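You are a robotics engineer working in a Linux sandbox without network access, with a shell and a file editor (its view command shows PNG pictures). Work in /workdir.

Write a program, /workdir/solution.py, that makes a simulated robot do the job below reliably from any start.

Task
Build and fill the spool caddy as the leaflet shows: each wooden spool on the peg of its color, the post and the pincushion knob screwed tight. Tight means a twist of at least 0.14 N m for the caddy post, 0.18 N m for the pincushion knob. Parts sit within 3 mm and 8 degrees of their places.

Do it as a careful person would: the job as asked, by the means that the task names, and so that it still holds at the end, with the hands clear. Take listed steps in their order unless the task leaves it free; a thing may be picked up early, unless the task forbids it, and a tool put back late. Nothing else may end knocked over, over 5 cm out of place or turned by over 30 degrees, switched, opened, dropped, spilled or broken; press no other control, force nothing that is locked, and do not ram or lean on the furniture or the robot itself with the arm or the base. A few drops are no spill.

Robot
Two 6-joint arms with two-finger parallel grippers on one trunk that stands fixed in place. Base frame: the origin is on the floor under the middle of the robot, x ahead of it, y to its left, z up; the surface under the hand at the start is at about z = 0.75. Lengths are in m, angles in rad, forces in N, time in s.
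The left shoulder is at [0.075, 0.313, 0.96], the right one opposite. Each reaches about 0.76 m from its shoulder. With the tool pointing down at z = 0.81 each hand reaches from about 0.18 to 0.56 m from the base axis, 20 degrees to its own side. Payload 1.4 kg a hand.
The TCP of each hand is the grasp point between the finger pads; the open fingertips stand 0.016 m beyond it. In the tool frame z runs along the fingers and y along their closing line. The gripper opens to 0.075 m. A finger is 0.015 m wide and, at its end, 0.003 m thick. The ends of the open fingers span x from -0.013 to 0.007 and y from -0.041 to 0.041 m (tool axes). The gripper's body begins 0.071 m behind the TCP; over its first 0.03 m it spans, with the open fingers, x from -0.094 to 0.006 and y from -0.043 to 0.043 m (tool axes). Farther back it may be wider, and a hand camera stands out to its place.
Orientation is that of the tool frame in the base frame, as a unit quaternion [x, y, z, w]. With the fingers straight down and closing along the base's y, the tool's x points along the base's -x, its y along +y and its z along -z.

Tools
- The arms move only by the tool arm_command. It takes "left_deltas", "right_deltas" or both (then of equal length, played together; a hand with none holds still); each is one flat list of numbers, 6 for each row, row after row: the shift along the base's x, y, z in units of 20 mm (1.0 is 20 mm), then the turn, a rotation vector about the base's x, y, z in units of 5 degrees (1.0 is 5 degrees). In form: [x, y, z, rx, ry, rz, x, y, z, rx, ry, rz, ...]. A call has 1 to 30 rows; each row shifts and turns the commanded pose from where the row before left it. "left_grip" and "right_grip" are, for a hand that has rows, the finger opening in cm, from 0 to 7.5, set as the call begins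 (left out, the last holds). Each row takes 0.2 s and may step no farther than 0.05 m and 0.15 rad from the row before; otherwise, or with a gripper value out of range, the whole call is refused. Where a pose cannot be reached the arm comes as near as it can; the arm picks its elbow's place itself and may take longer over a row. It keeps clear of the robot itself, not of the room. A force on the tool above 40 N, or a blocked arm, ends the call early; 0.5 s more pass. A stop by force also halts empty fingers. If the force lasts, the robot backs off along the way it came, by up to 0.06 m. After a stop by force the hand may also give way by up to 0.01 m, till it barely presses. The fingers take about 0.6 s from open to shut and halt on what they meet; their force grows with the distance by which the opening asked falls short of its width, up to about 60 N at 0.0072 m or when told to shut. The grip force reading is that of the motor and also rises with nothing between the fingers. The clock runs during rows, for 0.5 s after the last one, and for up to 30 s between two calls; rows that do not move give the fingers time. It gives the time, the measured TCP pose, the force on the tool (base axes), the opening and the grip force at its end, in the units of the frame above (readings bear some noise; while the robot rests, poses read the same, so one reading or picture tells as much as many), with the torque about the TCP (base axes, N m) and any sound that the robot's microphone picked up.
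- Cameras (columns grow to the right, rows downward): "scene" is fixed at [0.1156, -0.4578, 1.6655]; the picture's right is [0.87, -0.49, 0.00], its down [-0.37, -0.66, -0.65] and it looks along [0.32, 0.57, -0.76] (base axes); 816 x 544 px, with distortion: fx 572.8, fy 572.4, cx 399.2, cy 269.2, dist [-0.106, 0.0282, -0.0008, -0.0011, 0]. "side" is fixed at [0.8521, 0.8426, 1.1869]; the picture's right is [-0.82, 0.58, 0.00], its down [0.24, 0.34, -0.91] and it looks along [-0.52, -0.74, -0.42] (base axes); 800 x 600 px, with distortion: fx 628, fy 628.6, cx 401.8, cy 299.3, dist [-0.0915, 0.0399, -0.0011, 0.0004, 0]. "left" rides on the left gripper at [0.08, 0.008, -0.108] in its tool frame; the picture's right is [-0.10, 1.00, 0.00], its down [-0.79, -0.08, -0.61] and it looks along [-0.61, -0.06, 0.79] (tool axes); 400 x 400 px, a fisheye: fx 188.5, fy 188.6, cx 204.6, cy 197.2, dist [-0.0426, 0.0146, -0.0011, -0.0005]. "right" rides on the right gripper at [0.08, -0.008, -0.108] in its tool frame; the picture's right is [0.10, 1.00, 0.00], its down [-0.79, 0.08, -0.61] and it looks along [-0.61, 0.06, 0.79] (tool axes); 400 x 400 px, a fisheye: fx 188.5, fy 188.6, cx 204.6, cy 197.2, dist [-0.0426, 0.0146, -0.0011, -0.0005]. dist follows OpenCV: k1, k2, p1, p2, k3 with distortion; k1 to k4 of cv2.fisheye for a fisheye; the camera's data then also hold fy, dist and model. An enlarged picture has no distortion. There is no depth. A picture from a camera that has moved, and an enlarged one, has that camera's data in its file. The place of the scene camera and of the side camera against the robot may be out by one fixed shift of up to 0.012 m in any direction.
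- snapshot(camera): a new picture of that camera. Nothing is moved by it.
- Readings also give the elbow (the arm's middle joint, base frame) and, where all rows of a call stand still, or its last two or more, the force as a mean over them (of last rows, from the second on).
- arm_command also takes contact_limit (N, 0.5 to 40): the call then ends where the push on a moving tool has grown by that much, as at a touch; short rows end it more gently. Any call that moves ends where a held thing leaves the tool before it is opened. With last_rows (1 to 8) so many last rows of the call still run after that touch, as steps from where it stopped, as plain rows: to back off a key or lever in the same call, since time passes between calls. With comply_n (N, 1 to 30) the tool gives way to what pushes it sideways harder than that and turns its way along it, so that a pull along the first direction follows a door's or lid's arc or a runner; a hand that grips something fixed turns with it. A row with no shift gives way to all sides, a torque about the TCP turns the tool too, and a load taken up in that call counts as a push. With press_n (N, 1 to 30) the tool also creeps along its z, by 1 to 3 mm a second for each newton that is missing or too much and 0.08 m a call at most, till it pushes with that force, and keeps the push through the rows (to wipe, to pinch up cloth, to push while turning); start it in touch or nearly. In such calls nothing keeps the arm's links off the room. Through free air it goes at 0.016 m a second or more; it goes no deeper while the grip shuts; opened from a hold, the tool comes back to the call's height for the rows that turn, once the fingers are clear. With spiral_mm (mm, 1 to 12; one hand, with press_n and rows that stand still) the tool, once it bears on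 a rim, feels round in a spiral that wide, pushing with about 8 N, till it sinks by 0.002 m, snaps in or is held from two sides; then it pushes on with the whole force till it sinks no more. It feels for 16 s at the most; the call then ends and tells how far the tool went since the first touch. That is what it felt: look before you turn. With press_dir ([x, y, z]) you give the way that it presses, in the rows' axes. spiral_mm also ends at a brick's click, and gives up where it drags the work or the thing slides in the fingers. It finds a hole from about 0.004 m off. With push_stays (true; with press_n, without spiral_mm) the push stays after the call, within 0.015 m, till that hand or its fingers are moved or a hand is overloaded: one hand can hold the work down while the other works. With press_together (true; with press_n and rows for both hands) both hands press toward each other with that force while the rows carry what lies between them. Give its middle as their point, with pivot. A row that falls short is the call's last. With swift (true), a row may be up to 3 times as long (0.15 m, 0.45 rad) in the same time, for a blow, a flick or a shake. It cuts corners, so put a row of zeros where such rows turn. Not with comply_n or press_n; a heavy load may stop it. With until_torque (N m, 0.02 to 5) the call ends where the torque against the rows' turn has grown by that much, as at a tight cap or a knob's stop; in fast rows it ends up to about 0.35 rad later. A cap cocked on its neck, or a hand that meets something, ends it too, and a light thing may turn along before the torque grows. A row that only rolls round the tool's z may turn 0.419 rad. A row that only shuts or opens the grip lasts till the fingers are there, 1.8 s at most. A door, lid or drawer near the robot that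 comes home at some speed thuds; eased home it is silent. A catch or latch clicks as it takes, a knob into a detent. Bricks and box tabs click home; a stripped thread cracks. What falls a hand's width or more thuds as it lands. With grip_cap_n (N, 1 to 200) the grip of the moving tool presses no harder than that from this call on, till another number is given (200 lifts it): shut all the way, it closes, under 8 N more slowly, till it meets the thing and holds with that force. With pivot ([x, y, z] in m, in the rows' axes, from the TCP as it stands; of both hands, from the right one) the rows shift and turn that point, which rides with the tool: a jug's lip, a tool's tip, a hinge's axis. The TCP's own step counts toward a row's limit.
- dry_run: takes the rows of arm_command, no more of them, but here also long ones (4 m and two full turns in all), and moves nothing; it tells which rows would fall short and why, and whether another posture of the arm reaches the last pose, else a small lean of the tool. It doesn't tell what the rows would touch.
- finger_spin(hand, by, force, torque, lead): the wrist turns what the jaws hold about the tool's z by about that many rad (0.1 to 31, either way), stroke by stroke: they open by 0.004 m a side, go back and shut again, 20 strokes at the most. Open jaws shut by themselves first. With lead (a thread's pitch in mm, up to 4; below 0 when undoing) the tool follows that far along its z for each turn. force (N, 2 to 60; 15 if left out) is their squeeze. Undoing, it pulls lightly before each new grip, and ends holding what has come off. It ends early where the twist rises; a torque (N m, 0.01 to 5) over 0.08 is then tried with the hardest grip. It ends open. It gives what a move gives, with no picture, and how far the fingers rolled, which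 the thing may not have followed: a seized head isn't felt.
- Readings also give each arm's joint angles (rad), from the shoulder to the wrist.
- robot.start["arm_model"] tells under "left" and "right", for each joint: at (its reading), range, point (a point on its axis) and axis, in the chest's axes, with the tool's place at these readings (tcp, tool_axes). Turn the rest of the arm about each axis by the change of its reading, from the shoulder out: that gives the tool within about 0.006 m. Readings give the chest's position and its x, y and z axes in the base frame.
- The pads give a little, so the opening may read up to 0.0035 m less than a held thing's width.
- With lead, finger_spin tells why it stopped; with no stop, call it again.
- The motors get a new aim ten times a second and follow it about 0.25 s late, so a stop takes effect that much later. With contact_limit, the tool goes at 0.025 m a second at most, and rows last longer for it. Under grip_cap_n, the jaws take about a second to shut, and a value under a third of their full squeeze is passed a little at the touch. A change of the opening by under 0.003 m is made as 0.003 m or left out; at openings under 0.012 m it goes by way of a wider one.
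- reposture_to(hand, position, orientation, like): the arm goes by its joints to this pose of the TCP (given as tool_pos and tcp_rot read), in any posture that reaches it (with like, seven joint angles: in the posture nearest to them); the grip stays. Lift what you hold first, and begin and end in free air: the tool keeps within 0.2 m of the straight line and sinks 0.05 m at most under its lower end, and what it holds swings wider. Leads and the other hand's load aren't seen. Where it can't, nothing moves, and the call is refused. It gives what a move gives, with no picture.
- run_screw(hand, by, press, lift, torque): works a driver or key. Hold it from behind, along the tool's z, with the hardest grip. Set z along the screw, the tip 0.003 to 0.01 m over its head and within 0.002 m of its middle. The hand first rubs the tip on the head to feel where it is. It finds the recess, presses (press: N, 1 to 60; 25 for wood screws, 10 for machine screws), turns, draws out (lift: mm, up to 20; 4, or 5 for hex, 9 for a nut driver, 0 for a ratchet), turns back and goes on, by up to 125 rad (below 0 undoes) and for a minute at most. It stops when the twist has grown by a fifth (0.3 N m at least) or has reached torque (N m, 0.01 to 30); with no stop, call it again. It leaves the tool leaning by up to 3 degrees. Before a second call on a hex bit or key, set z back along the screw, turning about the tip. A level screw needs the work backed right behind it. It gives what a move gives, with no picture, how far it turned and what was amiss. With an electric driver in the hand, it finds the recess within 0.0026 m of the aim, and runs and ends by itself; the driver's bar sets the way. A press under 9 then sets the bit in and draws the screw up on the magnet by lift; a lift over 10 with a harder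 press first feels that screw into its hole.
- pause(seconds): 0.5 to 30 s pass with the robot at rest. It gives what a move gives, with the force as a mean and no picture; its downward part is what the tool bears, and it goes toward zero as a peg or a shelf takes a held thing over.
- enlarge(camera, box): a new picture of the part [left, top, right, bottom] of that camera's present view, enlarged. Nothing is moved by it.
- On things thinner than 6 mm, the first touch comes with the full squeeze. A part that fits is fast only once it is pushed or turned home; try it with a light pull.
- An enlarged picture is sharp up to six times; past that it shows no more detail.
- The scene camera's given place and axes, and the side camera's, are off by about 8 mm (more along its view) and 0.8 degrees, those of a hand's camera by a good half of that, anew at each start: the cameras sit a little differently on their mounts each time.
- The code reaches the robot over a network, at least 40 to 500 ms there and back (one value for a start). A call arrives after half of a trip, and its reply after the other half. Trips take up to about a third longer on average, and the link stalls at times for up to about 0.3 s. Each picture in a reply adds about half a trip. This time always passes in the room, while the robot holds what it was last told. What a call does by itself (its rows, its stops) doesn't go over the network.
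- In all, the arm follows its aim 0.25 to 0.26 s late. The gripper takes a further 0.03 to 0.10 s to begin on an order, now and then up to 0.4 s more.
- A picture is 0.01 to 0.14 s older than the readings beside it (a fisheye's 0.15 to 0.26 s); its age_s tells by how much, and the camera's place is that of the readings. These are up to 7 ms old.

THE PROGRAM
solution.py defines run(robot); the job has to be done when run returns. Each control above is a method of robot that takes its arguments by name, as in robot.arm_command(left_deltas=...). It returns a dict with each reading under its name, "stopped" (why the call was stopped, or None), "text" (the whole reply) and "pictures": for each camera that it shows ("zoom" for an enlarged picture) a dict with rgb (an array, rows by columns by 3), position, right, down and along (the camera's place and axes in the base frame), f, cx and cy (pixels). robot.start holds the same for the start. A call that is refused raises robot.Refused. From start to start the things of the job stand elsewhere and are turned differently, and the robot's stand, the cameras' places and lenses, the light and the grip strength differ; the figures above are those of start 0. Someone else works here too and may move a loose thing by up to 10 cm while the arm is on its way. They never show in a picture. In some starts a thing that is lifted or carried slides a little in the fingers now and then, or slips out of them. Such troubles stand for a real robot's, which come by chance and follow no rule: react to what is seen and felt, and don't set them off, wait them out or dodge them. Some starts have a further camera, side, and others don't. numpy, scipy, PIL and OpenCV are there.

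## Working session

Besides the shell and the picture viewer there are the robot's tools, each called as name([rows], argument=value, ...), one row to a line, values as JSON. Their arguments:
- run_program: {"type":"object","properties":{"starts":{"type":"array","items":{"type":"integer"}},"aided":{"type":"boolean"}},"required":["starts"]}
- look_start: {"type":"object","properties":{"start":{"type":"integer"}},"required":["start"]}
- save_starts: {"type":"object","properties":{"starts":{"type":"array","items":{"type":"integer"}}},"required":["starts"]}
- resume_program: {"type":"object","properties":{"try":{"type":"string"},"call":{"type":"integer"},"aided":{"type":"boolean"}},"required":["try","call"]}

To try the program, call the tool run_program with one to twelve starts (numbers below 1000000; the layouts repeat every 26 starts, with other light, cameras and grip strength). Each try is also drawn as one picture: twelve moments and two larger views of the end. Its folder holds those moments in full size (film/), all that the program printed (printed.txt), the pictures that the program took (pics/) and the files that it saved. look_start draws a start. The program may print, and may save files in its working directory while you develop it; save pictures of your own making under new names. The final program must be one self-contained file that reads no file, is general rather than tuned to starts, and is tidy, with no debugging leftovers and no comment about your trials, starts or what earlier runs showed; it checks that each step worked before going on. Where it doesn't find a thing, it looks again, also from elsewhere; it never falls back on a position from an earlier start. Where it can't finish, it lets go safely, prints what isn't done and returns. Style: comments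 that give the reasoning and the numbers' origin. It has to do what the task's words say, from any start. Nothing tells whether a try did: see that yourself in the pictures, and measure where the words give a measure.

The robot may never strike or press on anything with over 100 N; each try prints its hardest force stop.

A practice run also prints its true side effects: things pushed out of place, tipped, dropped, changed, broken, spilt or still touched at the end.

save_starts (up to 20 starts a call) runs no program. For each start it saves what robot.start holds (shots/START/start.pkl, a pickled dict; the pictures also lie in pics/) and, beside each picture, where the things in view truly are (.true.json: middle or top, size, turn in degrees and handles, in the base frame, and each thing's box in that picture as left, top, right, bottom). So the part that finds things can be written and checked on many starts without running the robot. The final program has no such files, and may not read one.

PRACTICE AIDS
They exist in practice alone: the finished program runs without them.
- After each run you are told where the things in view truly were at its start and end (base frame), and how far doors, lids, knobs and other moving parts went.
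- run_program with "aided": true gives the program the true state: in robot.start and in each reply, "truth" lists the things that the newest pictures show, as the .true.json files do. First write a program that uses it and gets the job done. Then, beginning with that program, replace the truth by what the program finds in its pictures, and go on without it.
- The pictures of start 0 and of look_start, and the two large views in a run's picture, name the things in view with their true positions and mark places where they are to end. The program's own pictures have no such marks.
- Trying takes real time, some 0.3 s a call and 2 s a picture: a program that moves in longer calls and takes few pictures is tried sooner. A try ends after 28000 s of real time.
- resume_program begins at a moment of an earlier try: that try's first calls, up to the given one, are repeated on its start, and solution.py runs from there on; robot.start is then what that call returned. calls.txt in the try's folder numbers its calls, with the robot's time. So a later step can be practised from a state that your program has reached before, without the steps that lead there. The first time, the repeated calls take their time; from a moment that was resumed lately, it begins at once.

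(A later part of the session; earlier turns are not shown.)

```bash
cd /workdir; cat src/70_job.py
```

```text
# ---------------------------------------------------------------------------------------------
# The job.
# ---------------------------------------------------------------------------------------------

SQUEEZE = 0.009     # asking for this much less than a part's width gives the full grip
GAP = 0.007         # a part is lined up this far above the tip of its peg
ENTERED = 0.004     # a part whose foot reads this far below the tip is on; on the chamfer it reads 3 mm at most
PITCH = 0.001       # of both threads
# How closely a correction has to meet the wanted shift (m) and turn (rad): tilt matters less than place.
EXACT = np.array([1e-4, 1e-4, 1e-4, 0.01, 0.01, 0.01])


def misplacement(part, T, target):
    """The step from the part's pose T to target. Only the tier's yaw counts, and that by quarter turns."""
    yaw = wrap(yaw_of(target) - yaw_of(T), np.pi / 2) if part.kind is TIER_KIND else 0.0
    return np.r_[target[:3, 3] - T[:3, 3], np.cross(T[:3, 2], UP)[:2], yaw]


class Job:
    def __init__(self, robot):
        self.rig, self.world = Rig(robot), World()
        self.planner = Planner(self.world, self.rig.arms)
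        self.lookout = Lookout(self.rig, self.world, self.planner)
        self.surveyed = False
        self.anchor = None      # where the caddy is to stay
        self.carried = None     # the step whose part is in a hand
        self.upset = False      # whether something went wrong and has not been cleared up

    # Small moves.

    def hover(self, grasp):
        self.lookout.park(*(arm for arm in self.rig.arms if arm is not grasp.arm))
        self.lookout.go(grasp.arm, grasp.arm.solve(shift(z=HOVER) @ grasp.tool), grip=grasp.opening)

    def descend(self, arm, tool):
        q = arm.solve(tool)
        self.rig.arrive(arm, q, arm.line(arm.true(q + LEAD_IN), 0.06))

    def rise(self, arm, by=HOVER):
        """Lifts the hand, as straight as the joints' ranges allow."""
        goals = arm.within(arm.line(shift(z=by) @ arm.true(arm.goal), 0.06))
        self.rig.move(arm, goals + arm.goal - arm.within(arm.goal))

    def let_go(self, grasp):
        self.carried = None
        self.rig.move(grasp.arm, grip=max(grasp.width, grasp.arm.opening) + LET_GO)
        self.rise(grasp.arm)

    # Taking a part and putting it somewhere.

    def take(self, step):
        """Picks the step's part up. False if a close look shows that the step has to be planned anew."""
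        part, arm, before = step.part, step.grasp.arm, step.part.T
        self.hover(step.grasp)
        part.sunk = 0.0
        self.lookout.review(self.world.loose(part.middle, 0.22), self.rig.cameras_from(arm))
        step.grasp = grasp = self.planner.adjusted(part, step.grasp, before)
        if not grasp:
            return False
        # Far out an arm may stand some millimetres higher or lower than it reckons; its camera shows that to 2 mm.
        grasp.tool = shift(z=-np.clip(part.sunk - np.clip(part.sunk, -2 * MM, 2 * MM), -6 * MM, 6 * MM)) @ grasp.tool
        self.descend(arm, grasp.tool)
        if (arm.tool - grasp.tool)[2, 3] > 0.005:
            raise Trouble(f'the hand does not get down to the {part.kind.name}')
        self.rig.move(arm, grip=grasp.width - SQUEEZE)
        if not arm.holding:
            self.lookout.forget(part)
            raise Trouble(f'the fingers missed the {part.kind.name}')
        if arm.opening > grasp.width + 0.008:
            raise Trouble(f'the {part.kind.name} has jammed askew between the fingers')
        # Along the pads the part sits off by as much as the hand did; across them it was centred.
        grasp.held = pose(position=(inverse(arm.tool) @ grasp.tool)[:3, 3] * [1, 0, 1]) @ grasp.held
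        self.carried = step
        self.rise(arm)
        grasp.held = self.lookout.in_hand(arm, part, grasp.held)
        return True

    def bring(self, step):
        """Carries the part to just above its goal. It may slide on the way, and the plan then follows."""
        part, grasp, arm = step.part, step.grasp, step.grasp.arm
        yaws = HEADINGS if tilt_of(step.goal) < 15 * DEG else np.array([0, -10, 10]) * DEG
        for _ in range(3):
            plan = self.planner.carrying(part, [grasp], step.goal, step.seat, yaws, slack=0.003)
            if not plan:
                break
            above = pose(position=step.seat.aside + (step.seat.peg + 0.014) * UP if step.seat else 0.03 * UP) @ plan.goal
            self.lookout.go(arm, arm.solve(above @ inverse(grasp.held)), (part, grasp.held))
            planned, grasp.held = grasp.held, self.lookout.in_hand(arm, part, grasp.held)
            if length((planned - grasp.held)[:3, 3]) < 0.005 and length((planned - grasp.held)[:3, 2]) < 6 * DEG:
                step.goal = plan.goal
                return
        raise Trouble(f'the {part.kind.name} sits badly in the hand')

    def set_down(self, step):
        """Sets the part on the ground, aiming a millimetre low so that it does not drop."""
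        self.descend(step.grasp.arm, shift(z=-MM) @ step.goal @ inverse(step.grasp.held))
        step.part.T = step.goal
        self.let_go(step.grasp)

    def line_up(self, step):
        """Brings the part roughly over its peg. Gives its pose on the peg's tip, by this arm's own reckoning."""
        part, seat, grasp, arm = step.part, step.seat, step.grasp, step.grasp.arm
        exact = EXACT * [1, 1, 1, 1, 1, 1 if part.kind is TIER_KIND else 100]
        # The bores' play allows 2 degrees of tilt, and twice that on the tier's short pins.
        upright = (3.0 if part.kind in (BOBBIN_KIND, THIMBLE_KIND) else 1.5) * DEG
        for tries in range(7):
            T, held = self.lookout.gauge(arm, part, seat, grasp.held) if arm.holding else (None, None)
            if T is None:
                raise Trouble(f'the {part.kind.name} is not to be seen in the hand')
            grasp.held, move, slant = held, misplacement(part, T, shift(z=seat.peg) @ seat.pose), arm.slant(grasp.foot)
            top, miss, tilt = nudged(arm.tool @ held, move), length(move[:3] - move[2] * slant), length(move[3:])
            if length(move[:3]) > 0.04 or tilt > 15 * DEG:
                break
            if miss > 0.012 or tilt > upright + tries / 3 * DEG:
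                move[:3] += GAP * slant + seat.aside
                self.rig.arrive(arm, arm.now + arm.share(grasp.foot, move, exact))
            elif miss > (2.5 + tries / 2) * MM:
                self.aim(grasp, top)
            else:
                return top
        raise Trouble(f'the {part.kind.name} cannot be lined up with its peg')

    def aim(self, grasp, target, above=4 * MM):
        """Brings the held part so far above the pose target, such that the shoulder alone would sink it there.

        Whole moves scatter by 2 mm, but a bore finds its peg only from 1.5 mm off. So single joints are
        jogged till the readings show the aim right.
        """
        arm, upright = grasp.arm, target @ inverse(grasp.held)
        effect, slant = arm.motion(arm.now, grasp.foot), arm.slant(grasp.foot)
        tilting = 0.012     # a degree of tilt is as bad as 0.2 mm of miss
        rates = np.c_[(effect[:, :3] - effect[:, 2:3] * slant)[:, :2], tilting * effect[:, 3:5]]
        for tries in range(7):
            off = grasp.foot - target[:3, 3]
            miss = (off - off[2] * slant)[:2]
            change = arm.trim(np.r_[miss, tilting * between(upright, arm.tool)[3:5]], rates) * (length(miss) > (0.4 + 0.1 * tries) * MM)
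            excess = off[2] + change @ effect[:, 2] - above
            change[1] = -excess / effect[1, 2] * (abs(excess) > 2 * MM)
            if not change.any():
                break
            self.rig.jog(arm, change, 1 + int(abs(excess) / 0.008), free=off[2] > MM)

    def sink(self, grasp, target, farther):
        """Lets the shoulder sink the held part to the pose target and so much farther."""
        by = grasp.foot[2] - target[2, 3] + farther
        self.rig.jog(grasp.arm, -by * np.eye(6)[1] / grasp.arm.motion(grasp.arm.now, grasp.foot)[1, 2], 1 + round(abs(by) / 0.007))

    def enter(self, grasp, top):
        """Threads the part onto the peg, on whose tip it has the pose top, and tells whether it went on."""
        self.aim(grasp, top)
        self.sink(grasp, top, 0.005)
        for force in 3.5, 5.0:
            if top[2, 3] - grasp.foot[2] < ENTERED:
                self.rig.wiggle(grasp.arm, grasp.foot, force)
        return top[2, 3] - grasp.foot[2] > ENTERED

    def thread_on(self, step):
        """Gets the part onto the tip of its peg. Gives the tool's pose for the part pushed home."""
        part, seat, grasp, arm = step.part, step.seat, step.grasp, step.grasp.arm
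        # The foot swings toward the shoulder as it sinks, so it is aimed a little beyond the peg. That is
        # also the way in which the cameras are least sure, so later tries aim farther and nearer.
        for beyond in np.array([0.6, 0.6, 1.8, -0.6, 0.6]) * MM:
            top = self.line_up(step)
            if self.enter(grasp, pose(position=beyond * unit((top[:3, 3] - arm.mount) * [1, 1, 0])) @ top):
                return shift(z=part.thread - seat.peg - MM) @ top @ inverse(grasp.held)
            above = pose(position=GAP * arm.slant(grasp.foot) + seat.aside) @ top
            self.rig.arrive(arm, arm.solve(above @ inverse(grasp.held)), arm.line(shift(z=GAP) @ arm.tool))
        raise Trouble(f'the {part.kind.name} does not go onto its peg')

    def set_over(self, step):
        """Sets the thimble over its pin. Its mouth is three times as wide, so nothing but the aim puts it in its place."""
        part, seat, grasp, arm = step.part, step.seat, step.grasp, step.grasp.arm
        # The outline of the shiny brass makes it seem half a millimetre nearer than it is.
        nearer = pose(position=0.5 * MM * unit((self.rig.camera(arm.name) - seat.pose)[:3, 3] * [1, 1, 0]))
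        target = nearer @ shift(z=-seat.peg) @ self.line_up(step)
        for tries in range(4):
            self.aim(grasp, target, seat.peg + 4 * MM)
            for _ in range(2):
                if grasp.foot[2] > target[2, 3] + MM:
                    self.sink(grasp, target, MM)
            T, held = self.lookout.gauge(arm, part, seat, grasp.held)
            if T is None or length((nearer @ seat.pose - T)[:2, 3]) < (1.2 + 0.2 * tries) * MM:
                break
            grasp.held, target = held, nudged(arm.tool @ held, misplacement(part, T, nearer @ seat.pose))

    def put_on(self, step):
        part, seat, grasp, arm = step.part, step.seat, step.grasp, step.grasp.arm
        if part.kind is THIMBLE_KIND:
            self.set_over(step)
            part.seat, part.T = seat, seat.pose
        else:
            home = self.thread_on(step)
            # Whatever happens now, the part stays: pulled off, it may jam and take the caddy along.
            self.carried, part.seat, part.T = None, seat, shift(z=part.thread) @ seat.pose
            self.rig.move(arm, arm.line(home, 0.03))
            if (arm.tool - home)[2, 3] > 4 * MM:
                self.rig.wiggle(arm, grasp.foot, 3.5)
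        self.let_go(grasp)
        self.inspect(arm, part)

    def inspect(self, arm, part):
        """Makes sure that a part which was let go sits on its seat."""
        seat = part.seat
        T, _ = self.lookout.gauge(arm, part, seat)
        if T is None:
            self.lookout.park(arm)
            sits = self.lookout.confirm(part, self.rig.cameras)
        else:
            # A part that is this near is round its peg; only the wide thimble has room to be off its place there.
            off = misplacement(part, T, shift(z=part.thread) @ seat.pose)
            sits = length(off[:3]) < (2.5 if part.kind is THIMBLE_KIND else 5) * MM and length(off[3:]) < 6 * DEG
        if not sits:
            part.seat, part.T = None, T
            raise Trouble(f'the {part.kind.name} does not sit right')
        part.T = seat.pose if T is None else seat.pose @ turn(2, -off[5])

    # Turning, clockwise only: that is what tightens, so turning the caddy undoes nothing.

    def reach_for(self, part):
        """Puts the open fingers round a seated part. Gives the grasp and how far a stroke from it can go."""
        for _ in range(3):
            (grasp, sweep), before = self.planner.turning(part), part.middle
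            self.hover(grasp)
            self.lookout.locate_caddy(self.rig.cameras_from(grasp.arm))
            if length(part.middle - before) < 0.008:
                if self.anchor is None or length((part.middle - self.anchor)[:2]) > 0.045:      # so far only someone else moves it
                    self.anchor = part.middle
                grasp.tool = pose(position=part.middle - before) @ grasp.tool
                self.descend(grasp.arm, grasp.tool)
                return grasp, sweep
        raise Trouble('the caddy does not stay in one place')

    def stroke(self, grasp, angle, press=0.0):
        """Grips, turns, lets go and comes back. Gives how far the caddy turned along."""
        arm, base = grasp.arm, self.world.base
        off = (base.T - grasp.tool @ PAD)[:3, 3] * [1, 1, 0]
        if length(off) > 0.02:
            raise Trouble('the caddy has shifted')
        if length(off) > 0.003:
            grasp.tool = pose(position=off) @ grasp.tool
            self.rig.move(arm, arm.line(grasp.tool))
        centre, shares = (grasp.tool @ PAD)[:3, 3], np.linspace(0, 1, int(angle / 0.11) + 2)
        arc = about(centre, turn(2, -angle * shares)) @ grasp.tool
        # The hand's arc is not quite round and drags the caddy by some 5 mm. So each stroke draws it back toward its place.
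        draw = (self.anchor - centre) * [1, 1, 0]
        forth = arm.solve(pose(position=shares[:, None] * unit(draw) * min(length(draw), 0.01)) @ arc)
        self.rig.move(arm, grip=grasp.width - SQUEEZE, settle=1)
        if not arm.holding:
            raise Trouble('the fingers missed what they were to turn')
        self.rig.move(arm, [*(arm.pushing(q, centre, -press * UP) for q in (forth[0], *forth, forth[-1])), forth[-1]], settle=0)
        moved = pose(position=((arm.tool @ PAD)[:3, 3] - centre) * [1, 1, 0])
        grasp.tool = moved @ grasp.tool
        self.rig.move(arm, grip=grasp.opening, settle=1)
        self.rig.move(arm, arm.solve(moved @ arc[::-1]), settle=1)
        yaw = yaw_of(base.T)
        self.lookout.locate_caddy(self.rig.cameras_from(arm), angle)
        return wrap(yaw - yaw_of(base.T))

    def screw(self, part):
        """Turns the part until the whole caddy turns with it, though it is pressed onto the table."""
        grasp, sweep = self.reach_for(part)
        needed = 2 * np.pi * part.thread / PITCH
        for turned in np.arange(0, 2 * needed, sweep):
            if self.stroke(grasp, sweep, part.press) > 25 * DEG:
                break
            # Long past the thread's length it is the fingers that slip, at about 0.3 N m or more. If the caddy
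            # follows them once it is not pressed, that shows that the thread is home.
            if turned > 1.35 * needed and self.stroke(grasp, sweep) > 25 * DEG:
                self.stroke(grasp, sweep, part.press)
                break
        else:
            raise Trouble(f'the {part.kind.name} does not get tight')
        self.rise(grasp.arm)
        T, _ = self.lookout.gauge(grasp.arm, part, part.seat)
        if T is not None and (T - part.seat.pose)[2, 3] > 1.5 * MM:
            raise Trouble(f'the {part.kind.name} binds before it is down')
        part.tight = True

    def turn_caddy(self, angle, press=0.0):
        grasp, sweep = self.reach_for(self.world.knob if self.world.knob.tight else self.world.post)
        while angle > 8 * DEG:
            # The hand's give and the slip of the pads lose about 4 degrees a stroke.
            turned, press = self.stroke(grasp, min(angle + 4 * DEG, sweep), press), 0.0
            if turned < 3 * DEG:
                raise Trouble('the caddy does not turn')
            angle -= turned
        self.rise(grasp.arm)

    # The whole.

    def install(self, part):
        """Takes a part to its seat in as many steps as that needs."""
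        for steps in range(8):
            if part.seat:
                return part.done or self.screw(part)
            if part.T is None:
                self.lookout.hunt(part)
            # With each step taken, a more awkward move is accepted rather than yet another step.
            step = self.planner.next_step(part, 4 + steps) or self.planner.slack and self.planner.clearing(part)
            if not step:
                if self.planner.slack > 0.005:      # even a tight squeeze will not do, so the sighting may be false
                    self.lookout.forget(part)
                raise Trouble(f'no hand can get at the {part.kind.name}')
            if step.spin:
                self.turn_caddy(step.spin)
                continue
            self.planner.barred.append(step.grasp.tool)     # where it stays if something goes wrong
            if self.take(step):
                self.bring(step)
                self.put_on(step) if step.seat else self.set_down(step)
            self.planner.barred.pop()
        raise Trouble(f'the {part.kind.name} does not get any nearer to its seat')

    def unload(self):
        """Sets down what a hand still holds after a mishap: on a free spot if it is known how it is held, or else where it was taken."""
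        step, grasp, arm = self.carried, self.carried.grasp, self.carried.grasp.arm
        self.rig.move(arm)
        if not arm.holding:
            step.part.T, self.carried = None, None
            return
        self.rise(arm, 0.035)
        self.carried = Step(step.part, grasp, grasp.tool @ grasp.held, 0.0)
        with suppress(Trouble):
            self.lookout.locate_caddy(self.rig.cameras)
        with suppress(Trouble):
            grasp.held = self.lookout.in_hand(arm, step.part, grasp.held)
            self.carried = self.planner.aside(step.part, [grasp], self.world.base.middle) or self.carried
        self.lookout.go(arm, arm.solve(shift(z=0.03) @ self.carried.goal @ inverse(grasp.held)), (step.part, grasp.held))
        self.set_down(self.carried)

    def recover(self):
        """Gets the hands empty and clear, and takes stock."""
        if self.carried:
            self.unload()
        for arm in self.rig.arms:
            if arm.tool[2, 3] < TABLE + 0.2:
                if arm.holding:
                    self.rig.move(arm, grip=arm.opening + 0.004 + LET_GO)
                self.rise(arm)
        self.lookout.park(*self.rig.arms)
        if self.surveyed:
            self.lookout.locate_caddy(self.rig.cameras, np.pi / 2)
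            if self.world.tier.seat:
                self.lookout.locate_tier()
            self.lookout.review(self.world.loose(self.world.base.middle, np.inf), self.rig.cameras)
        self.upset = False

    def persist(self, task, *arguments, attempts=8):
        """Tries a task till it works, clearing up in between and planning a little differently each time."""
        for attempt in range(attempts):
            self.planner.whim, self.planner.slack = 0.4 * min(attempt, 4), 0.002 * min(attempt, 4)
            try:
                if self.upset:
                    self.recover()
                task(*arguments)
                return True
            except Trouble as trouble:
                print(f'Setback: {trouble}.')
                self.upset = True
        return False

    def turn_back(self, yaw):
        """Turns the caddy on till it faces as it did. The first stroke is pressed, which proves both threads once more."""
        self.turn_caddy((yaw_of(self.world.base.T) - yaw - 15 * DEG) % (2 * np.pi) + 15 * DEG, self.world.knob.press)

    def run(self):
        world = self.world
        self.surveyed = self.persist(self.lookout.survey, attempts=3)
        if self.surveyed:
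            yaw = yaw_of(world.base.T)
            # A second round makes up for what went wrong in the first, or was upset later.
            for _ in range(2):
                # What fails is tried once more before the leaflet's next step is begun.
                for part in (part for stage in world.stages for part in 2 * stage):
                    if not part.done and world.ready_for(part):
                        self.persist(self.install, part)
                if world.knob.tight:
                    self.persist(self.turn_back, yaw)
                self.persist(self.check, attempts=2)
                if all(part.done for part in world.parts):
                    break
        undone = [part.kind.name for part in world.parts if not part.done]
        print('Not done: ' + ', '.join(undone) + '.' if undone else 'The caddy is built and filled.')

    def check(self):
        """With the hands clear, makes sure that all that only sits on its peg is still there."""
        self.recover()
        for part in self.world.parts:
            if part.seat and not part.thread and part is not self.world.tier and not self.lookout.still_seated(part):
                part.seat, part.T = None, None


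def run(robot):
    Job(robot).run()
```

```bash
cd /workdir; cat src/65_lookout.py src/40_arm.py
```

```text
# ---------------------------------------------------------------------------------------------
# Keeping the world up to date: the first survey, searching, and checking on what is known.
# ---------------------------------------------------------------------------------------------

# The parts are laid out within 0.46 m of the base and may be moved by 0.1 m; what looks like one farther
# off is other people's. The table within the arms' reach is searched in patches, each enlarged on its own.
SCATTER = 0.58
PATCHES, PATCH_HALF = np.stack(grid([0.33, 0.63], [0.0, -0.3, 0.3, -0.58, 0.58], [TABLE]), -1), 0.18


class Lookout:
    def __init__(self, rig, world, planner):
        self.rig, self.world, self.planner = rig, world, planner
        self.mirages = []       # (kind, place) of sightings that did not hold up from close by

    def go(self, arm, q, load=None, grip=None, floor=None):
        """Brings the arm exactly to the joints q by a clear way."""
        arm.grip = arm.grip if grip is None else grip
        self.rig.arrive(arm, q, self.planner.route(arm, arm.true(q + LEAD_IN), load, floor), grip=grip)

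    def park(self, *arms, floor=None):
        for arm in arms:
            if np.abs(arm.goal - arm.home).max() > 0.02:
                self.rig.move(arm, self.planner.route(arm, arm.true(arm.home), floor=floor))

    def screened(self, view, point):
        """The view with the leaflet masked, if that stands between the camera and this point."""
        leaflet = self.world.leaflet
        if leaflet is not None and carry(inverse(leaflet @ SHEET), np.array([view.eye, point]))[:, 2].prod() < 0:
            view.cover(carry(leaflet @ SHEET, SQUARE * (SHEET_HALF + [0.008, 0.008, 0])))
        return view

    def look(self, name, points):
        return self.screened(self.rig.look(name, points), points.mean(0))

    def in_sight(self, name, points, others=()):
        """The share of these points that a camera would show, told without taking a picture."""
        view = self.screened(self.rig.masked(name, self.rig.lenses[name], points.mean(0)), points.mean(0))
        return (view.shows(view.project(points)) & ~in_front(view.eye, points, others)).mean()

    # The first survey.

    def survey(self):
        rig, world = self.rig, self.world
        for arm in rig.arms:
            rig.regain(arm)
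        self.park(*rig.arms)
        self.spot_base()
        self.overview()
        rough = world.base.T
        sightings = [self.watch_base(arm) for arm in rig.arms]
        for name in rig.fixed:
            view, fit = self.sight_base(name)
            if fit and length(view.project(carry(fit.T, BASE.rims)) - view.project(carry(rough, BASE.rims))).mean() > 2 * MM * view.scale(rough[:3, 3]):
                raise Trouble('the base was moved while the arms took their bearings from it')
        world.base.T = on_table(calibrate(rig.arms, sightings, rough))
        rig.fixed = {name: world.base.T @ inverse(rough) @ T for name, T in rig.fixed.items()}
        self.overview()
        self.search()

    def sight_base(self, name, radius=0.07):
        base = self.world.base.T[:3, 3]
        view = self.look(name, ball(base, BASE.radius + radius / 2))
        return view, find_base(view, base, radius)

    def spot_base(self):
        """Finds the base roughly, anywhere on the table."""
        middle = np.array([0.5, 0.0, TABLE])
        for name in self.rig.cameras:
            self.world.base.T = ring_of_colours(self.rig.look(name, ball(middle, 0.42)), middle, 0.42, TABLE + 0.02)
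            if self.world.base.T is not None:
                view, fit = self.sight_base(name)
                if fit:
                    self.world.base.T = on_table(lowered(fit.T, view.eye, fit.T[2, 3] - TABLE))
                    return
        raise Trouble('the caddy base is not to be seen')

    def overview(self):
        """Sets the cameras right by the base, and finds the leaflet and the boards."""
        world, base, views = self.world, self.world.base.T, []
        world.leaflet = None
        for name in self.rig.cameras:
            _, fit = self.sight_base(name)
            if fit:
                views.append(self.rig.look(name, ball(base[:3, 3] + 0.05 * UP, 0.42)))
                views[-1].T = base @ inverse(fit.T) @ views[-1].T
                if name in self.rig.fixed:
                    self.rig.fixed[name] = views[-1].T
        world.leaflet = find_leaflet(views, base) if views else None
        if world.leaflet is None:
            raise Trouble('the leaflet, which the arms have to miss, is not to be made out')
        for view in views:
            view.cover(carry(world.leaflet, LEAFLET.outlines[0]))
        world.boards = find_boards(views, base)

    def watch_base(self, arm):
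        """Sightings of the base from nine stands; on the way the camera is shown the fingers."""
        sightings, fingers = [], []
        stands = [q + arm.offset for q in self.planner.stands(arm, 9)]
        for i, q in enumerate(islice(stands, 14)):
            self.go(arm, arm.within(q - arm.offset), grip={1: 0.06, 3: 0.02, 5: 0.04}.get(i, WIDEST), floor=TABLE + 0.115)
            if arm.grip < WIDEST:
                points = np.vstack([*both_fingers(FINGER + 0.004 * UP, arm.opening + 0.024), ball(0.017 * UP, 0.022)])
                view = View(self.rig.enlarge(arm.name, arm.camera_read, points), arm.camera_read)
                fingers.append((view, Outline(*both_fingers(FINGER, arm.opening))))
            view, fit = self.sight_base(arm.name, 0.07 if sightings else 0.14)
            if not fit:
                stands.append(q)        # to be tried again at the end
                continue
            # Beyond the picture's own doubt the joints scatter by about half a millimetre.
            spread = np.linalg.inv(fit.information) + np.linalg.inv(doubt(0.5 * MM, 0.002))
            sightings.append((arm.now, inverse(view.T) @ fit.T, np.linalg.cholesky(np.linalg.inv(spread)).T))
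            # The wrist's readings are degrees off. Taking that out at once keeps the base in the next pictures.
            arm.offset[3:] += np.linalg.solve(arm.motion(arm.now, view.eye)[3:, 3:].T, between(fit.T, self.world.base.T)[3:])
        self.park(arm, floor=TABLE + 0.115)
        if len(sightings) < 6:
            raise Trouble(f'the {arm.name} camera does not see the base')
        place_camera(arm, fingers)
        return sightings

    # Loose parts.

    def search(self, names=None, thorough=False):
        """Looks for all parts whose place is not known; a thorough search begins with the top of the caddy."""
        world, doubtful = self.world, []
        tops = ((world.base, 0.02), (world.base, 0.06), (world.tier, 0.007)) if thorough else ()
        patches = [(host, host.T[:3, 3] + top * UP, host.kind.shape.radius) for host, top in tops if host.T is not None]
        patches += [(None, centre, PATCH_HALF) for centre in PATCHES]
        for name in names or self.rig.cameras:
            kinds, tried = dict.fromkeys(part.kind for part in world.parts if part.T is None), []
            found = [sighting for patch in patches if kinds for sighting in self.scan(name, kinds, *patch)]
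            for _, kind, place, host in sorted(found, key=lambda sighting: (sighting[3] is None, -sighting[0])):
                eye = self.rig.camera(name)[:3, 3]
                known = in_front(eye, lowered(pose(position=place), eye, 0.017)[None, :3, 3], world.shapes(host))[0]
                if known or not world.missing(kind) or any(other is kind and length(spot - place) < 0.015 for other, spot in tried):
                    continue
                tried.append((kind, place))
                view = self.look(name, ball(place, 1.4 * kind.shape.span + 0.02))
                fit = recognise(view, kind, place, 0.012 + 0.4 * kind.shape.span, world.shapes())
                if fit and not world.in_line(kind, kind.shape.middle(fit.T), view.eye):
                    # A fit to a scrap of a part, or to a few pixels, proves little.
                    shown = self.in_sight(name, carry(fit.T, kind.shape.rims), world.shapes())
                    rating, T = fit.support * min(1, shown / 0.7, fit.seen / 35) - kind.support, world.settled(kind, fit.T, view.eye)
                    if rating > SURE:
                        world.missing(kind).T = T
                    else:
                        doubtful.append((rating, kind, T))
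        # Weak fits count only where no camera has found anything better.
        for rating, kind, T in sorted(doubtful, key=lambda sighting: -sighting[0]):
            middle = kind.shape.middle(T)
            mirage = any(other is kind and length(spot - middle) < 0.03 for other, spot in self.mirages)
            if rating > -0.1 and world.missing(kind) and not mirage and not world.loose(middle, 0.015):
                world.missing(kind).T = T

    def forget(self, part):
        """Takes in that a part is not where it seemed to be."""
        self.mirages.append((part.kind, part.middle))
        part.T = None

    def scan(self, name, kinds, host, centre, half):
        """Sightings on one patch of the table, or of a host's top: (clearness, kind, place, host)."""
        points = centre + half * np.stack(grid([-1, 0, 1], [-1, 0, 1], [0]), -1)
        if self.in_sight(name, points) < 0.2:
            return []
        view = self.look(name, points)
        # The leaflet's pictures would pass for parts; but real ones may lean on its lowest 5 cm.
        view.cover(carry(self.world.leaflet @ SHEET @ shift(x=0.025), SHEET_CORNERS * [5 / 6, 1, 1]))
        for thing in self.world.things(host):
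            if thing.middle[2] > centre[2]:
                view.cover(carry(thing.T, thing.kind.shape.rims))
        return [(clearness, kind, place, host) for kind in kinds for clearness, place in sightings(view, kind, centre, half)
                if length(place - self.world.base.middle) < SCATTER and place[0] > 0.17
                and min(length((place - arm.mount)[:2]) for arm in self.rig.arms) < REACH]

    def hunt(self, part):
        """Searches till the part is found: from home, then from stands all round the base."""
        self.park(*self.rig.arms)
        self.search(thorough=True)
        for arm in self.rig.arms:
            for q in self.planner.stands(arm, 4) if part.T is None else ():
                if part.T is None:
                    self.go(arm, q, floor=TABLE + 0.115)
                    self.search([arm.name], thorough=True)
            self.park(arm)
        if part.T is None:
            self.mirages.clear()
            raise Trouble(f'the {part.kind.name} is not to be found')

    def confirm(self, part, names):
        """Measures a part anew with the first of these cameras that shows it. False if it has gone."""
        kind, others, missed = part.kind, self.world.shapes(part), False
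        for name in names:
            if self.in_sight(name, carry(part.T, kind.shape.rims), others) < 0.6:
                continue
            view = self.look(name, kind.shape.around(part.T, 0.025))
            fit = refit(view, kind, part.T, 0.006 if part.seat else 0.012, others)
            if not part.seat and not (fit and fit.support > kind.support + 0.15):
                # It may be nearer or farther off than was thought, and so of another size in the picture, or have tumbled.
                T, _ = slide(view, kind.shape, part.T, 0.015, others)
                fit = best_fit(fit, refit(view, kind, lowered(T, view.eye, (T - part.T)[2, 3]), 0.006, others),
                               recognise(view, kind, part.middle, 0.025, others))
            if fit:
                # A camera that is far off does not improve on what is known, unless the part has moved.
                T, close = self.world.settled(kind, fit.T, view.eye), length(part.middle - view.eye) < 0.35
                if not part.seat and (close or length(kind.shape.middle(T) - part.middle) > 0.008):
                    part.T, part.sunk = T, close * (kind.shape.middle(T) - kind.shape.middle(fit.T))[2]
                return True
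            missed = True
        return not missed

    def review(self, parts, names):
        """Checks on these loose parts, which someone may have moved, and looks for any that have gone."""
        gone = [part for part in parts if not self.confirm(part, names)]
        for part in gone:
            self.forget(part)
        if gone:
            self.search()

    # The caddy, and parts on their way to it.

    def locate_caddy(self, names, turned=0.0):
        """Measures the caddy anew; it may have been turned clockwise by up to so much, or moved by someone."""
        world, shape = self.world, self.world.built(self.world.base)
        for radius, yaws in (0.015, np.arange(12, -13 - turned / DEG, -4)), (0.13, np.arange(0, 360, 8)):
            for name in sorted(names, key=lambda name: radius > 0.1 and name not in self.rig.fixed):
                base = world.base.T
                if self.in_sight(name, carry(base, BASE.rims)) < 0.4:
                    continue
                view = self.look(name, np.r_[ball(base[:3, 3], 0.09 + radius), base[None, :3, 3] + shape.height * UP])
                for reach, turns in (radius, yaws), (0.012, np.arange(-6, 7, 3)):
                    base, _ = max((slide(view, shape, base @ turn(2, yaw * DEG), reach) for yaw in turns), key=lambda trial: trial[1])
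                    base = lowered(base, view.eye, base[2, 3] - TABLE)
                fit = Fit([(view, shape)], base, doubt(0.005, (0.012, 0.012, 0.05)))
                if fit.support > 0.4 and coloured(view, shape, fit.T, PEG_COLOURS[:-1]):
                    world.follow(world.base, fit.T)
                    return
        raise Trouble('the caddy is not to be made out')

    def locate_tier(self):
        """Measures how the tier is turned on the post, by its pins and what sits on them."""
        world, tier = self.world, self.world.tier
        shape, others = world.built(tier), world.shapes(*world.riding(tier))
        for name in self.rig.cameras:
            if self.in_sight(name, carry(tier.T, TIER.rims)) > 0.8:
                view = self.look(name, shape.around(tier.T, 0.015))
                T, _ = max((slide(view, shape, tier.T @ turn(2, yaw * DEG), 0.008, others) for yaw in range(-44, 45, 4)), key=lambda trial: trial[1])
                fit = Fit([(view, shape)], T, doubt(0.005, (0.012, 0.012, 0.05)), others)
                if fit.support > TIER_KIND.support and coloured(view, shape, fit.T, ['beech', 'pink', 'brass'], others):
                    return world.follow(tier, tier.T @ turn(2, yaw_of(fit.T) - yaw_of(tier.T)))

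    def still_seated(self, part):
        """Whether a seated part is still there. From afar its edges may be too faint, so its colour has to do."""
        shape, others, missed = part.kind.shape, self.world.shapes(part), False
        for name in self.rig.cameras:
            if self.in_sight(name, carry(part.T, shape.rims), others) > 0.6:
< truncated lines 258-304 >
... @ relative, inverse(tool) @ T

# ---------------------------------------------------------------------------------------------
# The arms. Lengths are those of robot.start["arm_model"]. Joints are counted alike for both
# arms: yaw, three pitches, wrist yaw and roll, all zero with the upper arm upright and the
# forearm and fingers pointing ahead.
# ---------------------------------------------------------------------------------------------

SHOULDER_OUT, UPPER_ARM, FOREARM, WRIST_LINK = 0.02, 0.264, (0.245, 0.06), 0.0741
WRIST_TO_TOOL = shift(x=0.1662, z=-0.044) @ turn(1, np.pi / 2)
# The arm's ranges less a margin. The elbow stays 18 degrees short of straight: near full
# stretch the robot's own solver hunts, and the hand wanders by centimetres.
JOINT_LOW = np.array([-1.9, -1.45, -1.02, -1.47, -1.35, -1.98])
JOINT_HIGH = np.array([1.9, 1.98, 1.35, 1.47, 1.35, 1.98])
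# Friction and play make a joint stop short, by an amount that repeats only if it always arrives
# slowly and from the same side. So exact moves begin at this offset from their goal: about 13 mm
# above it, with the sideways shifts of shoulder and wrist cancelling.
LEAD_IN = np.array([0.012, -0.028, -0.012, 0.032, -0.03, 0.024])
# Commands less readings at rest (rad): a joint droops by DROOP for each N m of load, and friction stops it
# short by FRICTION, and by DRAG more for each N m. Eased along, it goes in jerks of JERK.
DROOP, FRICTION = np.array([0, 0.3, 0.95, 1, 9, 0]) * 1e-3, np.array([6.5, 8.4, 5, 10.3, 11.4, 11.5]) * 1e-3
DRAG, JERK = np.array([0, 1.46, 2, 7.8, 11, 0]) * 1e-3, np.array([3, 5, 6, 13, 7, 10]) * 1e-3

# The motors act as springs (N m/rad); with these figures the force read is the force asked, to 2 N.
STIFFNESS = np.array([80.0, 80.0, 80.0, 10.0, 10.0, 10.0])
# How far the links usually give for each N m, and half the play of each gear (rad).
USUAL_SAG, PLAY = np.array([0, 0.75, 1.4, 5.5, 7.0, 0]) * 1e-3, np.array([3.0, 1.3, 0.4, 0.7, 1.9, 1.0]) * 1e-3
PAD = shift(z=0.010)        # the middle of what the pads bear on, in the tool frame
WIDEST, REACH = 0.075, 0.79        # of the fingers, and of the fingertips from the shoulder


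def finger_balls(opening):
    """The fingers as balls (x, y, z, radius) in the tool frame that follow their outline, in clusters of eight."""
    z, across, outer = grid([16, 12, 7, 2, -4, -12, -21, -32, -44, -57, -69], np.linspace(0, 1, 4), [0, 1])
    flare = np.interp(z, [-57, -20.9, 12.15, 16], [-93, -34.7, -8.9, 3])
    thickness = np.interp(z, [-57, -40.9, -12.4, 14.1, 16], [24, 19.4, 7.8, 3, 2])
    fingers = both_fingers(np.c_[6 + across * (flare - 6), outer * thickness, z] * MM, opening)
    return np.c_[np.vstack(fingers), np.tile(np.clip(0.06 * (2 - z), 0, 4), 2) * MM]


def hand_balls(opening):
    """The whole hand. Its body is as the task gives it; the camera is a 20 mm cube on a stalk, to one side or the other."""
    z, around = grid([-95, -135], np.arange(8) * np.pi / 4)
    body = np.c_[-44 + 28 * np.cos(around), 28 * np.sin(around), z, 24 + 0 * z]
    y, corner = grid([-12, 0, 12], np.arange(4) * np.pi / 2 - 7 * DEG)
    camera = np.c_[82.4 + 7 * np.cos(corner), y, -111.2 + 7 * np.sin(corner), 6.5 + 0 * y]
    stalk = np.linspace((68, 0, -124, 10), (30, 0, -136, 10), 4)
    return np.r_[finger_balls(opening), np.r_[body, camera, stalk] * MM]


# The forearm's outer half and the wrist, each in its joint's frame, as pictures show them. The wrist's
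# yaw motor stands out by 95 mm, on the side away from the camera.
FOREARM_BALLS = np.r_[np.linspace((120, 0, 60, 36), (220, 0, 60, 36), 6), [(245, -12, 60, 42), (245, 12, 60, 42)]] * MM
WRIST_BALLS = np.array([(37, 0, 0, 42), (74, 0, 0, 45), (74, 0, 50, 34), (40, 0, 65, 30),
                        (59, 0, 76, 21), (89, 0, 76, 21), (74, -15, 76, 21), (74, 15, 76, 21)]) * MM


def links(q, mount):
    """Frames of the six joints, then the tool's pose."""
    q = np.moveaxis(q, -1, 0)
    steps = (turn(2, q[0]), shift(x=SHOULDER_OUT) @ turn(1, q[1]), shift(z=UPPER_ARM) @ turn(1, q[2]),
             shift(x=FOREARM[0], z=FOREARM[1]) @ turn(1, q[3]), shift(x=WRIST_LINK) @ turn(2, q[4]),
             turn(0, q[5]), WRIST_TO_TOOL)
    frames = [pose(position=mount)]
    for step in steps:
        frames.append(frames[-1] @ step)
    return frames[1:]


def joints_for(T, mount):
    """Joints that put the tool at T with the elbow up; a straight elbow where T is out of reach."""
    wrist = T @ inverse(WRIST_TO_TOOL)
    x, y, z = np.moveaxis(wrist[..., :3, 3] - mount, -1, 0)
    yaw = np.arctan2(y, x)
    wrist = turn(2, -yaw) @ wrist
    side, pitch = np.arcsin(np.clip(wrist[..., 1, 0], -1, 1)), np.arctan2(-wrist[..., 2, 0], wrist[..., 0, 0])
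    wrist = turn(2, -side) @ turn(1, -pitch) @ wrist
    x, z = np.hypot(x, y) - SHOULDER_OUT - WRIST_LINK * np.cos(pitch), z + WRIST_LINK * np.sin(pitch)
    span, forearm = np.hypot(x, z), np.hypot(*FOREARM)
    shoulder = np.arctan2(x, z) - np.arccos(np.clip((span ** 2 + UPPER_ARM ** 2 - forearm ** 2) / (2 * span * UPPER_ARM), -1, 1))
    both = np.arctan2(FOREARM[1], FOREARM[0]) - np.arctan2(z - UPPER_ARM * np.cos(shoulder), x - UPPER_ARM * np.sin(shoulder))
    return np.stack([yaw, shoulder, both - shoulder, wrap(pitch - both), side,
                     np.arctan2(wrist[..., 2, 1], wrist[..., 1, 1])], -1)


def gravity_load(q):
    """Torque of the arm's weight on each joint (N m), from rough masses; only its trend matters."""
    frames = links(q, np.zeros(3))
    places = [frame[..., :3, 3] for frame in frames]
    lumps = [(1.47, (places[1] + places[2]) / 2), (0.98, (places[2] + places[3]) / 2), (0.47, (places[3] + places[4]) / 2),
             (0.4, places[4]), (0.7, carry(frames[6], np.array([[-0.03, 0, -0.09]]))[..., 0, :])]
    load = np.zeros(np.shape(q))
    for joint, axis in ((1, 1), (2, 1), (3, 1), (4, 2), (5, 0)):
        moment = sum(mass * np.cross(place - places[joint], -9.81 * UP) for mass, place in lumps[joint - 1:])
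        load[..., joint] = (moment * frames[joint][..., :3, axis]).sum(-1)
    return load


def lead(q, way):
    """How far a command has to be ahead of the joints q to move them this way (1 or -1), or to leave them at ease (0)."""
    load = gravity_load(q)
    return way * (FRICTION + DRAG * np.abs(load)) - DROOP * load


def camera_pose(picture):
    axes = np.array([picture['right'], picture['down'], picture['along']], float).T
    return pose(Rotation.from_matrix(axes).as_matrix(), picture['position'])


class Arm:
    """One arm: what its motors read, how its links truly stand, and what it was last told.

    A joint truly stands at reading + offset + sag * load - PLAY * way, where way, from -1 to 1, tells
    which flank of the gear bears. The whole arm stands a little askew. Calibration finds these figures.
    """

    def __init__(self, name, start):
        self.name, self.side = name, 1 if name == 'left' else -1
        self.mount = np.array([0.06, 0.3 * self.side, 0.96])
        self.offset, self.sag, self.askew = np.zeros(6), USUAL_SAG, np.eye(4)
        self.way = np.ones(6)
        self.bias, self.stiction = np.zeros(6), np.zeros(6)     # what jogs have shown the lead to lack, both ways alike and opposed
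        self.note(start)
        self.told, self.goal = self.read(self.q), self.q
        self.camera_read = inverse(self.told) @ camera_pose(start['pictures'][name])
        self.camera = self.camera_read      # its true place on the hand, once that is measured
        self.grip = self.opening
        # At home the hand is drawn back and high, out of the other's way, and its camera overlooks the table.
        home = pose(position=self.mount) @ turn(2, 0.45 * self.side) @ shift(0.24, 0, 0.08)
        self.home = joints_for(home @ tool_facing(-0.9 * self.side, 28 * DEG), self.mount)

    def note(self, reply):
        rotation = Rotation.from_quat(reply[self.name + '_tcp_rot']).as_matrix()
        self.q = joints_for(pose(rotation, reply[self.name + '_tool_pos']), self.mount)
        self.opening, self.force, self.moment = (np.array(reply[self.name + key]) for key in ('_opening', '_force', '_moment'))

    def read(self, q):
        return links(q, self.mount)[-1]

    def bent(self, q):
        return q + self.offset + self.sag * gravity_load(q)

    def true(self, q):
        return self.askew @ self.read(self.bent(q))

    @property
    def now(self):
        """The reading with the play taken out: what goals are given in."""
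        return self.q - PLAY * self.way

    @property
    def tool(self):
        return self.true(self.now)

    @property
    def holding(self):
        """Whether something keeps the fingers from where they were told to go."""
        return self.opening > self.grip + 0.0025

    def posture(self, T):
        """How the joints truly stand with the tool at T."""
        return joints_for(inverse(self.askew) @ T, self.mount)

    def solve(self, T):
        q = self.posture(T) - self.offset
        return q - self.sag * gravity_load(q)

    def margin(self, q):
        """How far (rad) the tightest joint is inside its range."""
        return np.minimum(q - JOINT_LOW, JOINT_HIGH - q).min(-1)

    def within(self, q):
        """The joints q, brought into range. As the elbow is bent, shoulder and wrist go along to keep the hand's height."""
        return np.clip(q + np.maximum(JOINT_LOW[2] - q[..., 2:3], 0) * [0, -0.5, 1, -0.5, 0, 0], JOINT_LOW, JOINT_HIGH)

    def motion(self, q, point):
        """How a point that rides with the tool shifts and turns for each joint (6 joints x 6)."""
        rider = inverse(self.true(q)) @ pose(position=point)
        return between(self.true(q) @ rider, self.true(q + 1e-4 * np.eye(6)) @ rider) / 1e-4

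    def slant(self, point):
        """The way that a riding point takes when the shoulder alone lifts it, for each metre of height."""
        way = self.motion(self.now, point)[1, :3]
        return way / way[2]

    def share(self, point, step, exact):
        """Changes of the joints that come nearest to this step of a riding point, each part as exact as given."""
        effect = self.motion(self.now, point).T / exact[:, None]
        return np.linalg.solve(effect.T @ effect + np.eye(6) / 0.04 ** 2, effect.T @ (step / exact))

    def pushing(self, q, point, force):
        """The joints q, overdrawn so that the springs push with this force at a riding point."""
        return q + self.motion(q, point)[:, :3] @ force / STIFFNESS

    def hulls(self):
        """Convex pieces that hold the arm as it stands, fingers first."""
        frames = self.askew @ np.array(links(self.bent(self.now), self.mount))
        root = np.array([(7, 27, -59), (7, 20, -71), (7, 0, -71), (-96, 0, -71), (-96, 0, -57), (-96, 20, -57)]) * MM
        pieces = [carry(frames[6], finger) for finger in both_fingers(np.r_[FINGER, root], self.opening)]
        around = np.arange(16) * np.pi / 4
        body = np.c_[-0.044 + 0.052 * np.cos(around), 0.052 * np.sin(around), np.repeat([-0.071, -0.19], 8)]
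        camera = np.r_[ball(self.camera[:3, 3], 0.025), ball(-0.11 * UP, 0.015)]
        wrist = np.vstack([ball(lump[:3], 1.25 * lump[3]) for lump in WRIST_BALLS])
        joints = [ball(frame[:3, 3], 0.065) for frame in frames[[0, 2, 3, 4]]]
        pieces += [np.r_[a, b] for a, b in zip(joints, joints[1:])]
        return pieces + [carry(frames[3], wrist), carry(frames[6], body), carry(frames[6], camera)]

    def line(self, T, speed=0.08, start=None):
        """Goals, one a row (0.2 s), that take the tool straight to T."""
        begin = self.true(self.goal) if start is None else start
        step = between(begin, T)
        count = int(max(length(step[:3]) / speed, length(step[3:]) / (5 * speed)) / 0.2) + 1
        return self.solve(nudged(begin, np.arange(1, count + 1)[:, None] / count * step))

    def sweep(self, q, start=None):
        """Goals that take the joints evenly to q, at the pace that a row allows."""
        begin = self.goal if start is None else start
        tools = self.read(np.linspace(begin, q, 21))
        steps = between(tools[:-1], tools[1:])
        count = int(20 * max(length(steps[:, :3]).max() / 0.036, length(steps[:, 3:]).max() / 0.115)) + 1
        return np.linspace(begin, q, count + 1)[1:]

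    def paced(self, goals):
        """These goals, with more in between where the elbow would swing fast near its stretch: that sets the arm rocking."""
        path = np.vstack([self.goal, goals])
        pace = 0.03 + 0.25 * np.maximum(np.minimum(path[:-1, 2], path[1:, 2]) - JOINT_LOW[2], 0)
        counts = (np.abs(np.diff(path[:, 2])) / pace).astype(int) + 1
        return np.vstack([np.linspace(a, b, count + 1)[1:] for a, b, count in zip(path, path[1:], counts)])

    def led(self, goals):
        """Joint commands for these goals: each joint is led by its friction and play."""
        path = np.vstack([self.goal, goals])
        commands, self.way = [], np.where(self.way < 0, -1.0, 1.0)
        for i, q in enumerate(goals):
            # A joint is turned round only for a motion that is worth it.
            ahead = path[i + 1:i + 6] - path[i]
            back = ((q - path[i]) * self.way < 0) & ((ahead * self.way).min(0) < -0.001)
            self.way = np.where(back, -self.way, self.way)
            commands.append(q + self.way * PLAY + lead(q, self.way))
        self.goal = goals[-1]
        return commands

    def rows(self, commands):
        """The rows of arm_command that lead through these joint commands, from the last one on."""
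        rows = []
        for T in self.read(np.array(commands)):
            step = between(self.told, T)
            count = int(max(length(step[:3]) / 0.049, length(step[3:]) / 0.147)) + 1
            # The robot rounds each row to four places; unless that is allowed for, its command drifts off ours.
            rows += [np.round(step / count, 4)] * count
            self.told = nudged(self.told, count * rows[-1])
        return np.array(rows) / np.repeat([0.02, 5 * DEG], 3)

    def trim(self, miss, rates):
        """The change of up to three joints that takes most off a miss; rates tell what each joint does to it."""
        best = miss @ miss, np.zeros(6)
        for joints in combinations_with_replacement((0, 2, 3, 4, 5), 3):
            free = np.isin(np.arange(6), joints)
            change = -np.linalg.pinv(rates.T * free) @ miss
            change = free * np.sign(change) * np.maximum(np.abs(change), 0.7 * JERK)
            # Jerks scatter the outcome, and so does the play of a joint that is turned round. The rates hold
            # only for small changes: on an arm of 0.6 m an arc leaves its tangent by 0.3 m times the angle squared.
            scatter = free * (0.3 * JERK + 0.5 * PLAY * (change * self.way < 0)) * length(rates)
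            left = np.r_[miss + change @ rates, scatter, 0.3 * change ** 2]
            best = min(best, (left @ left, change), key=lambda option: option[0])
        return best[1]
```

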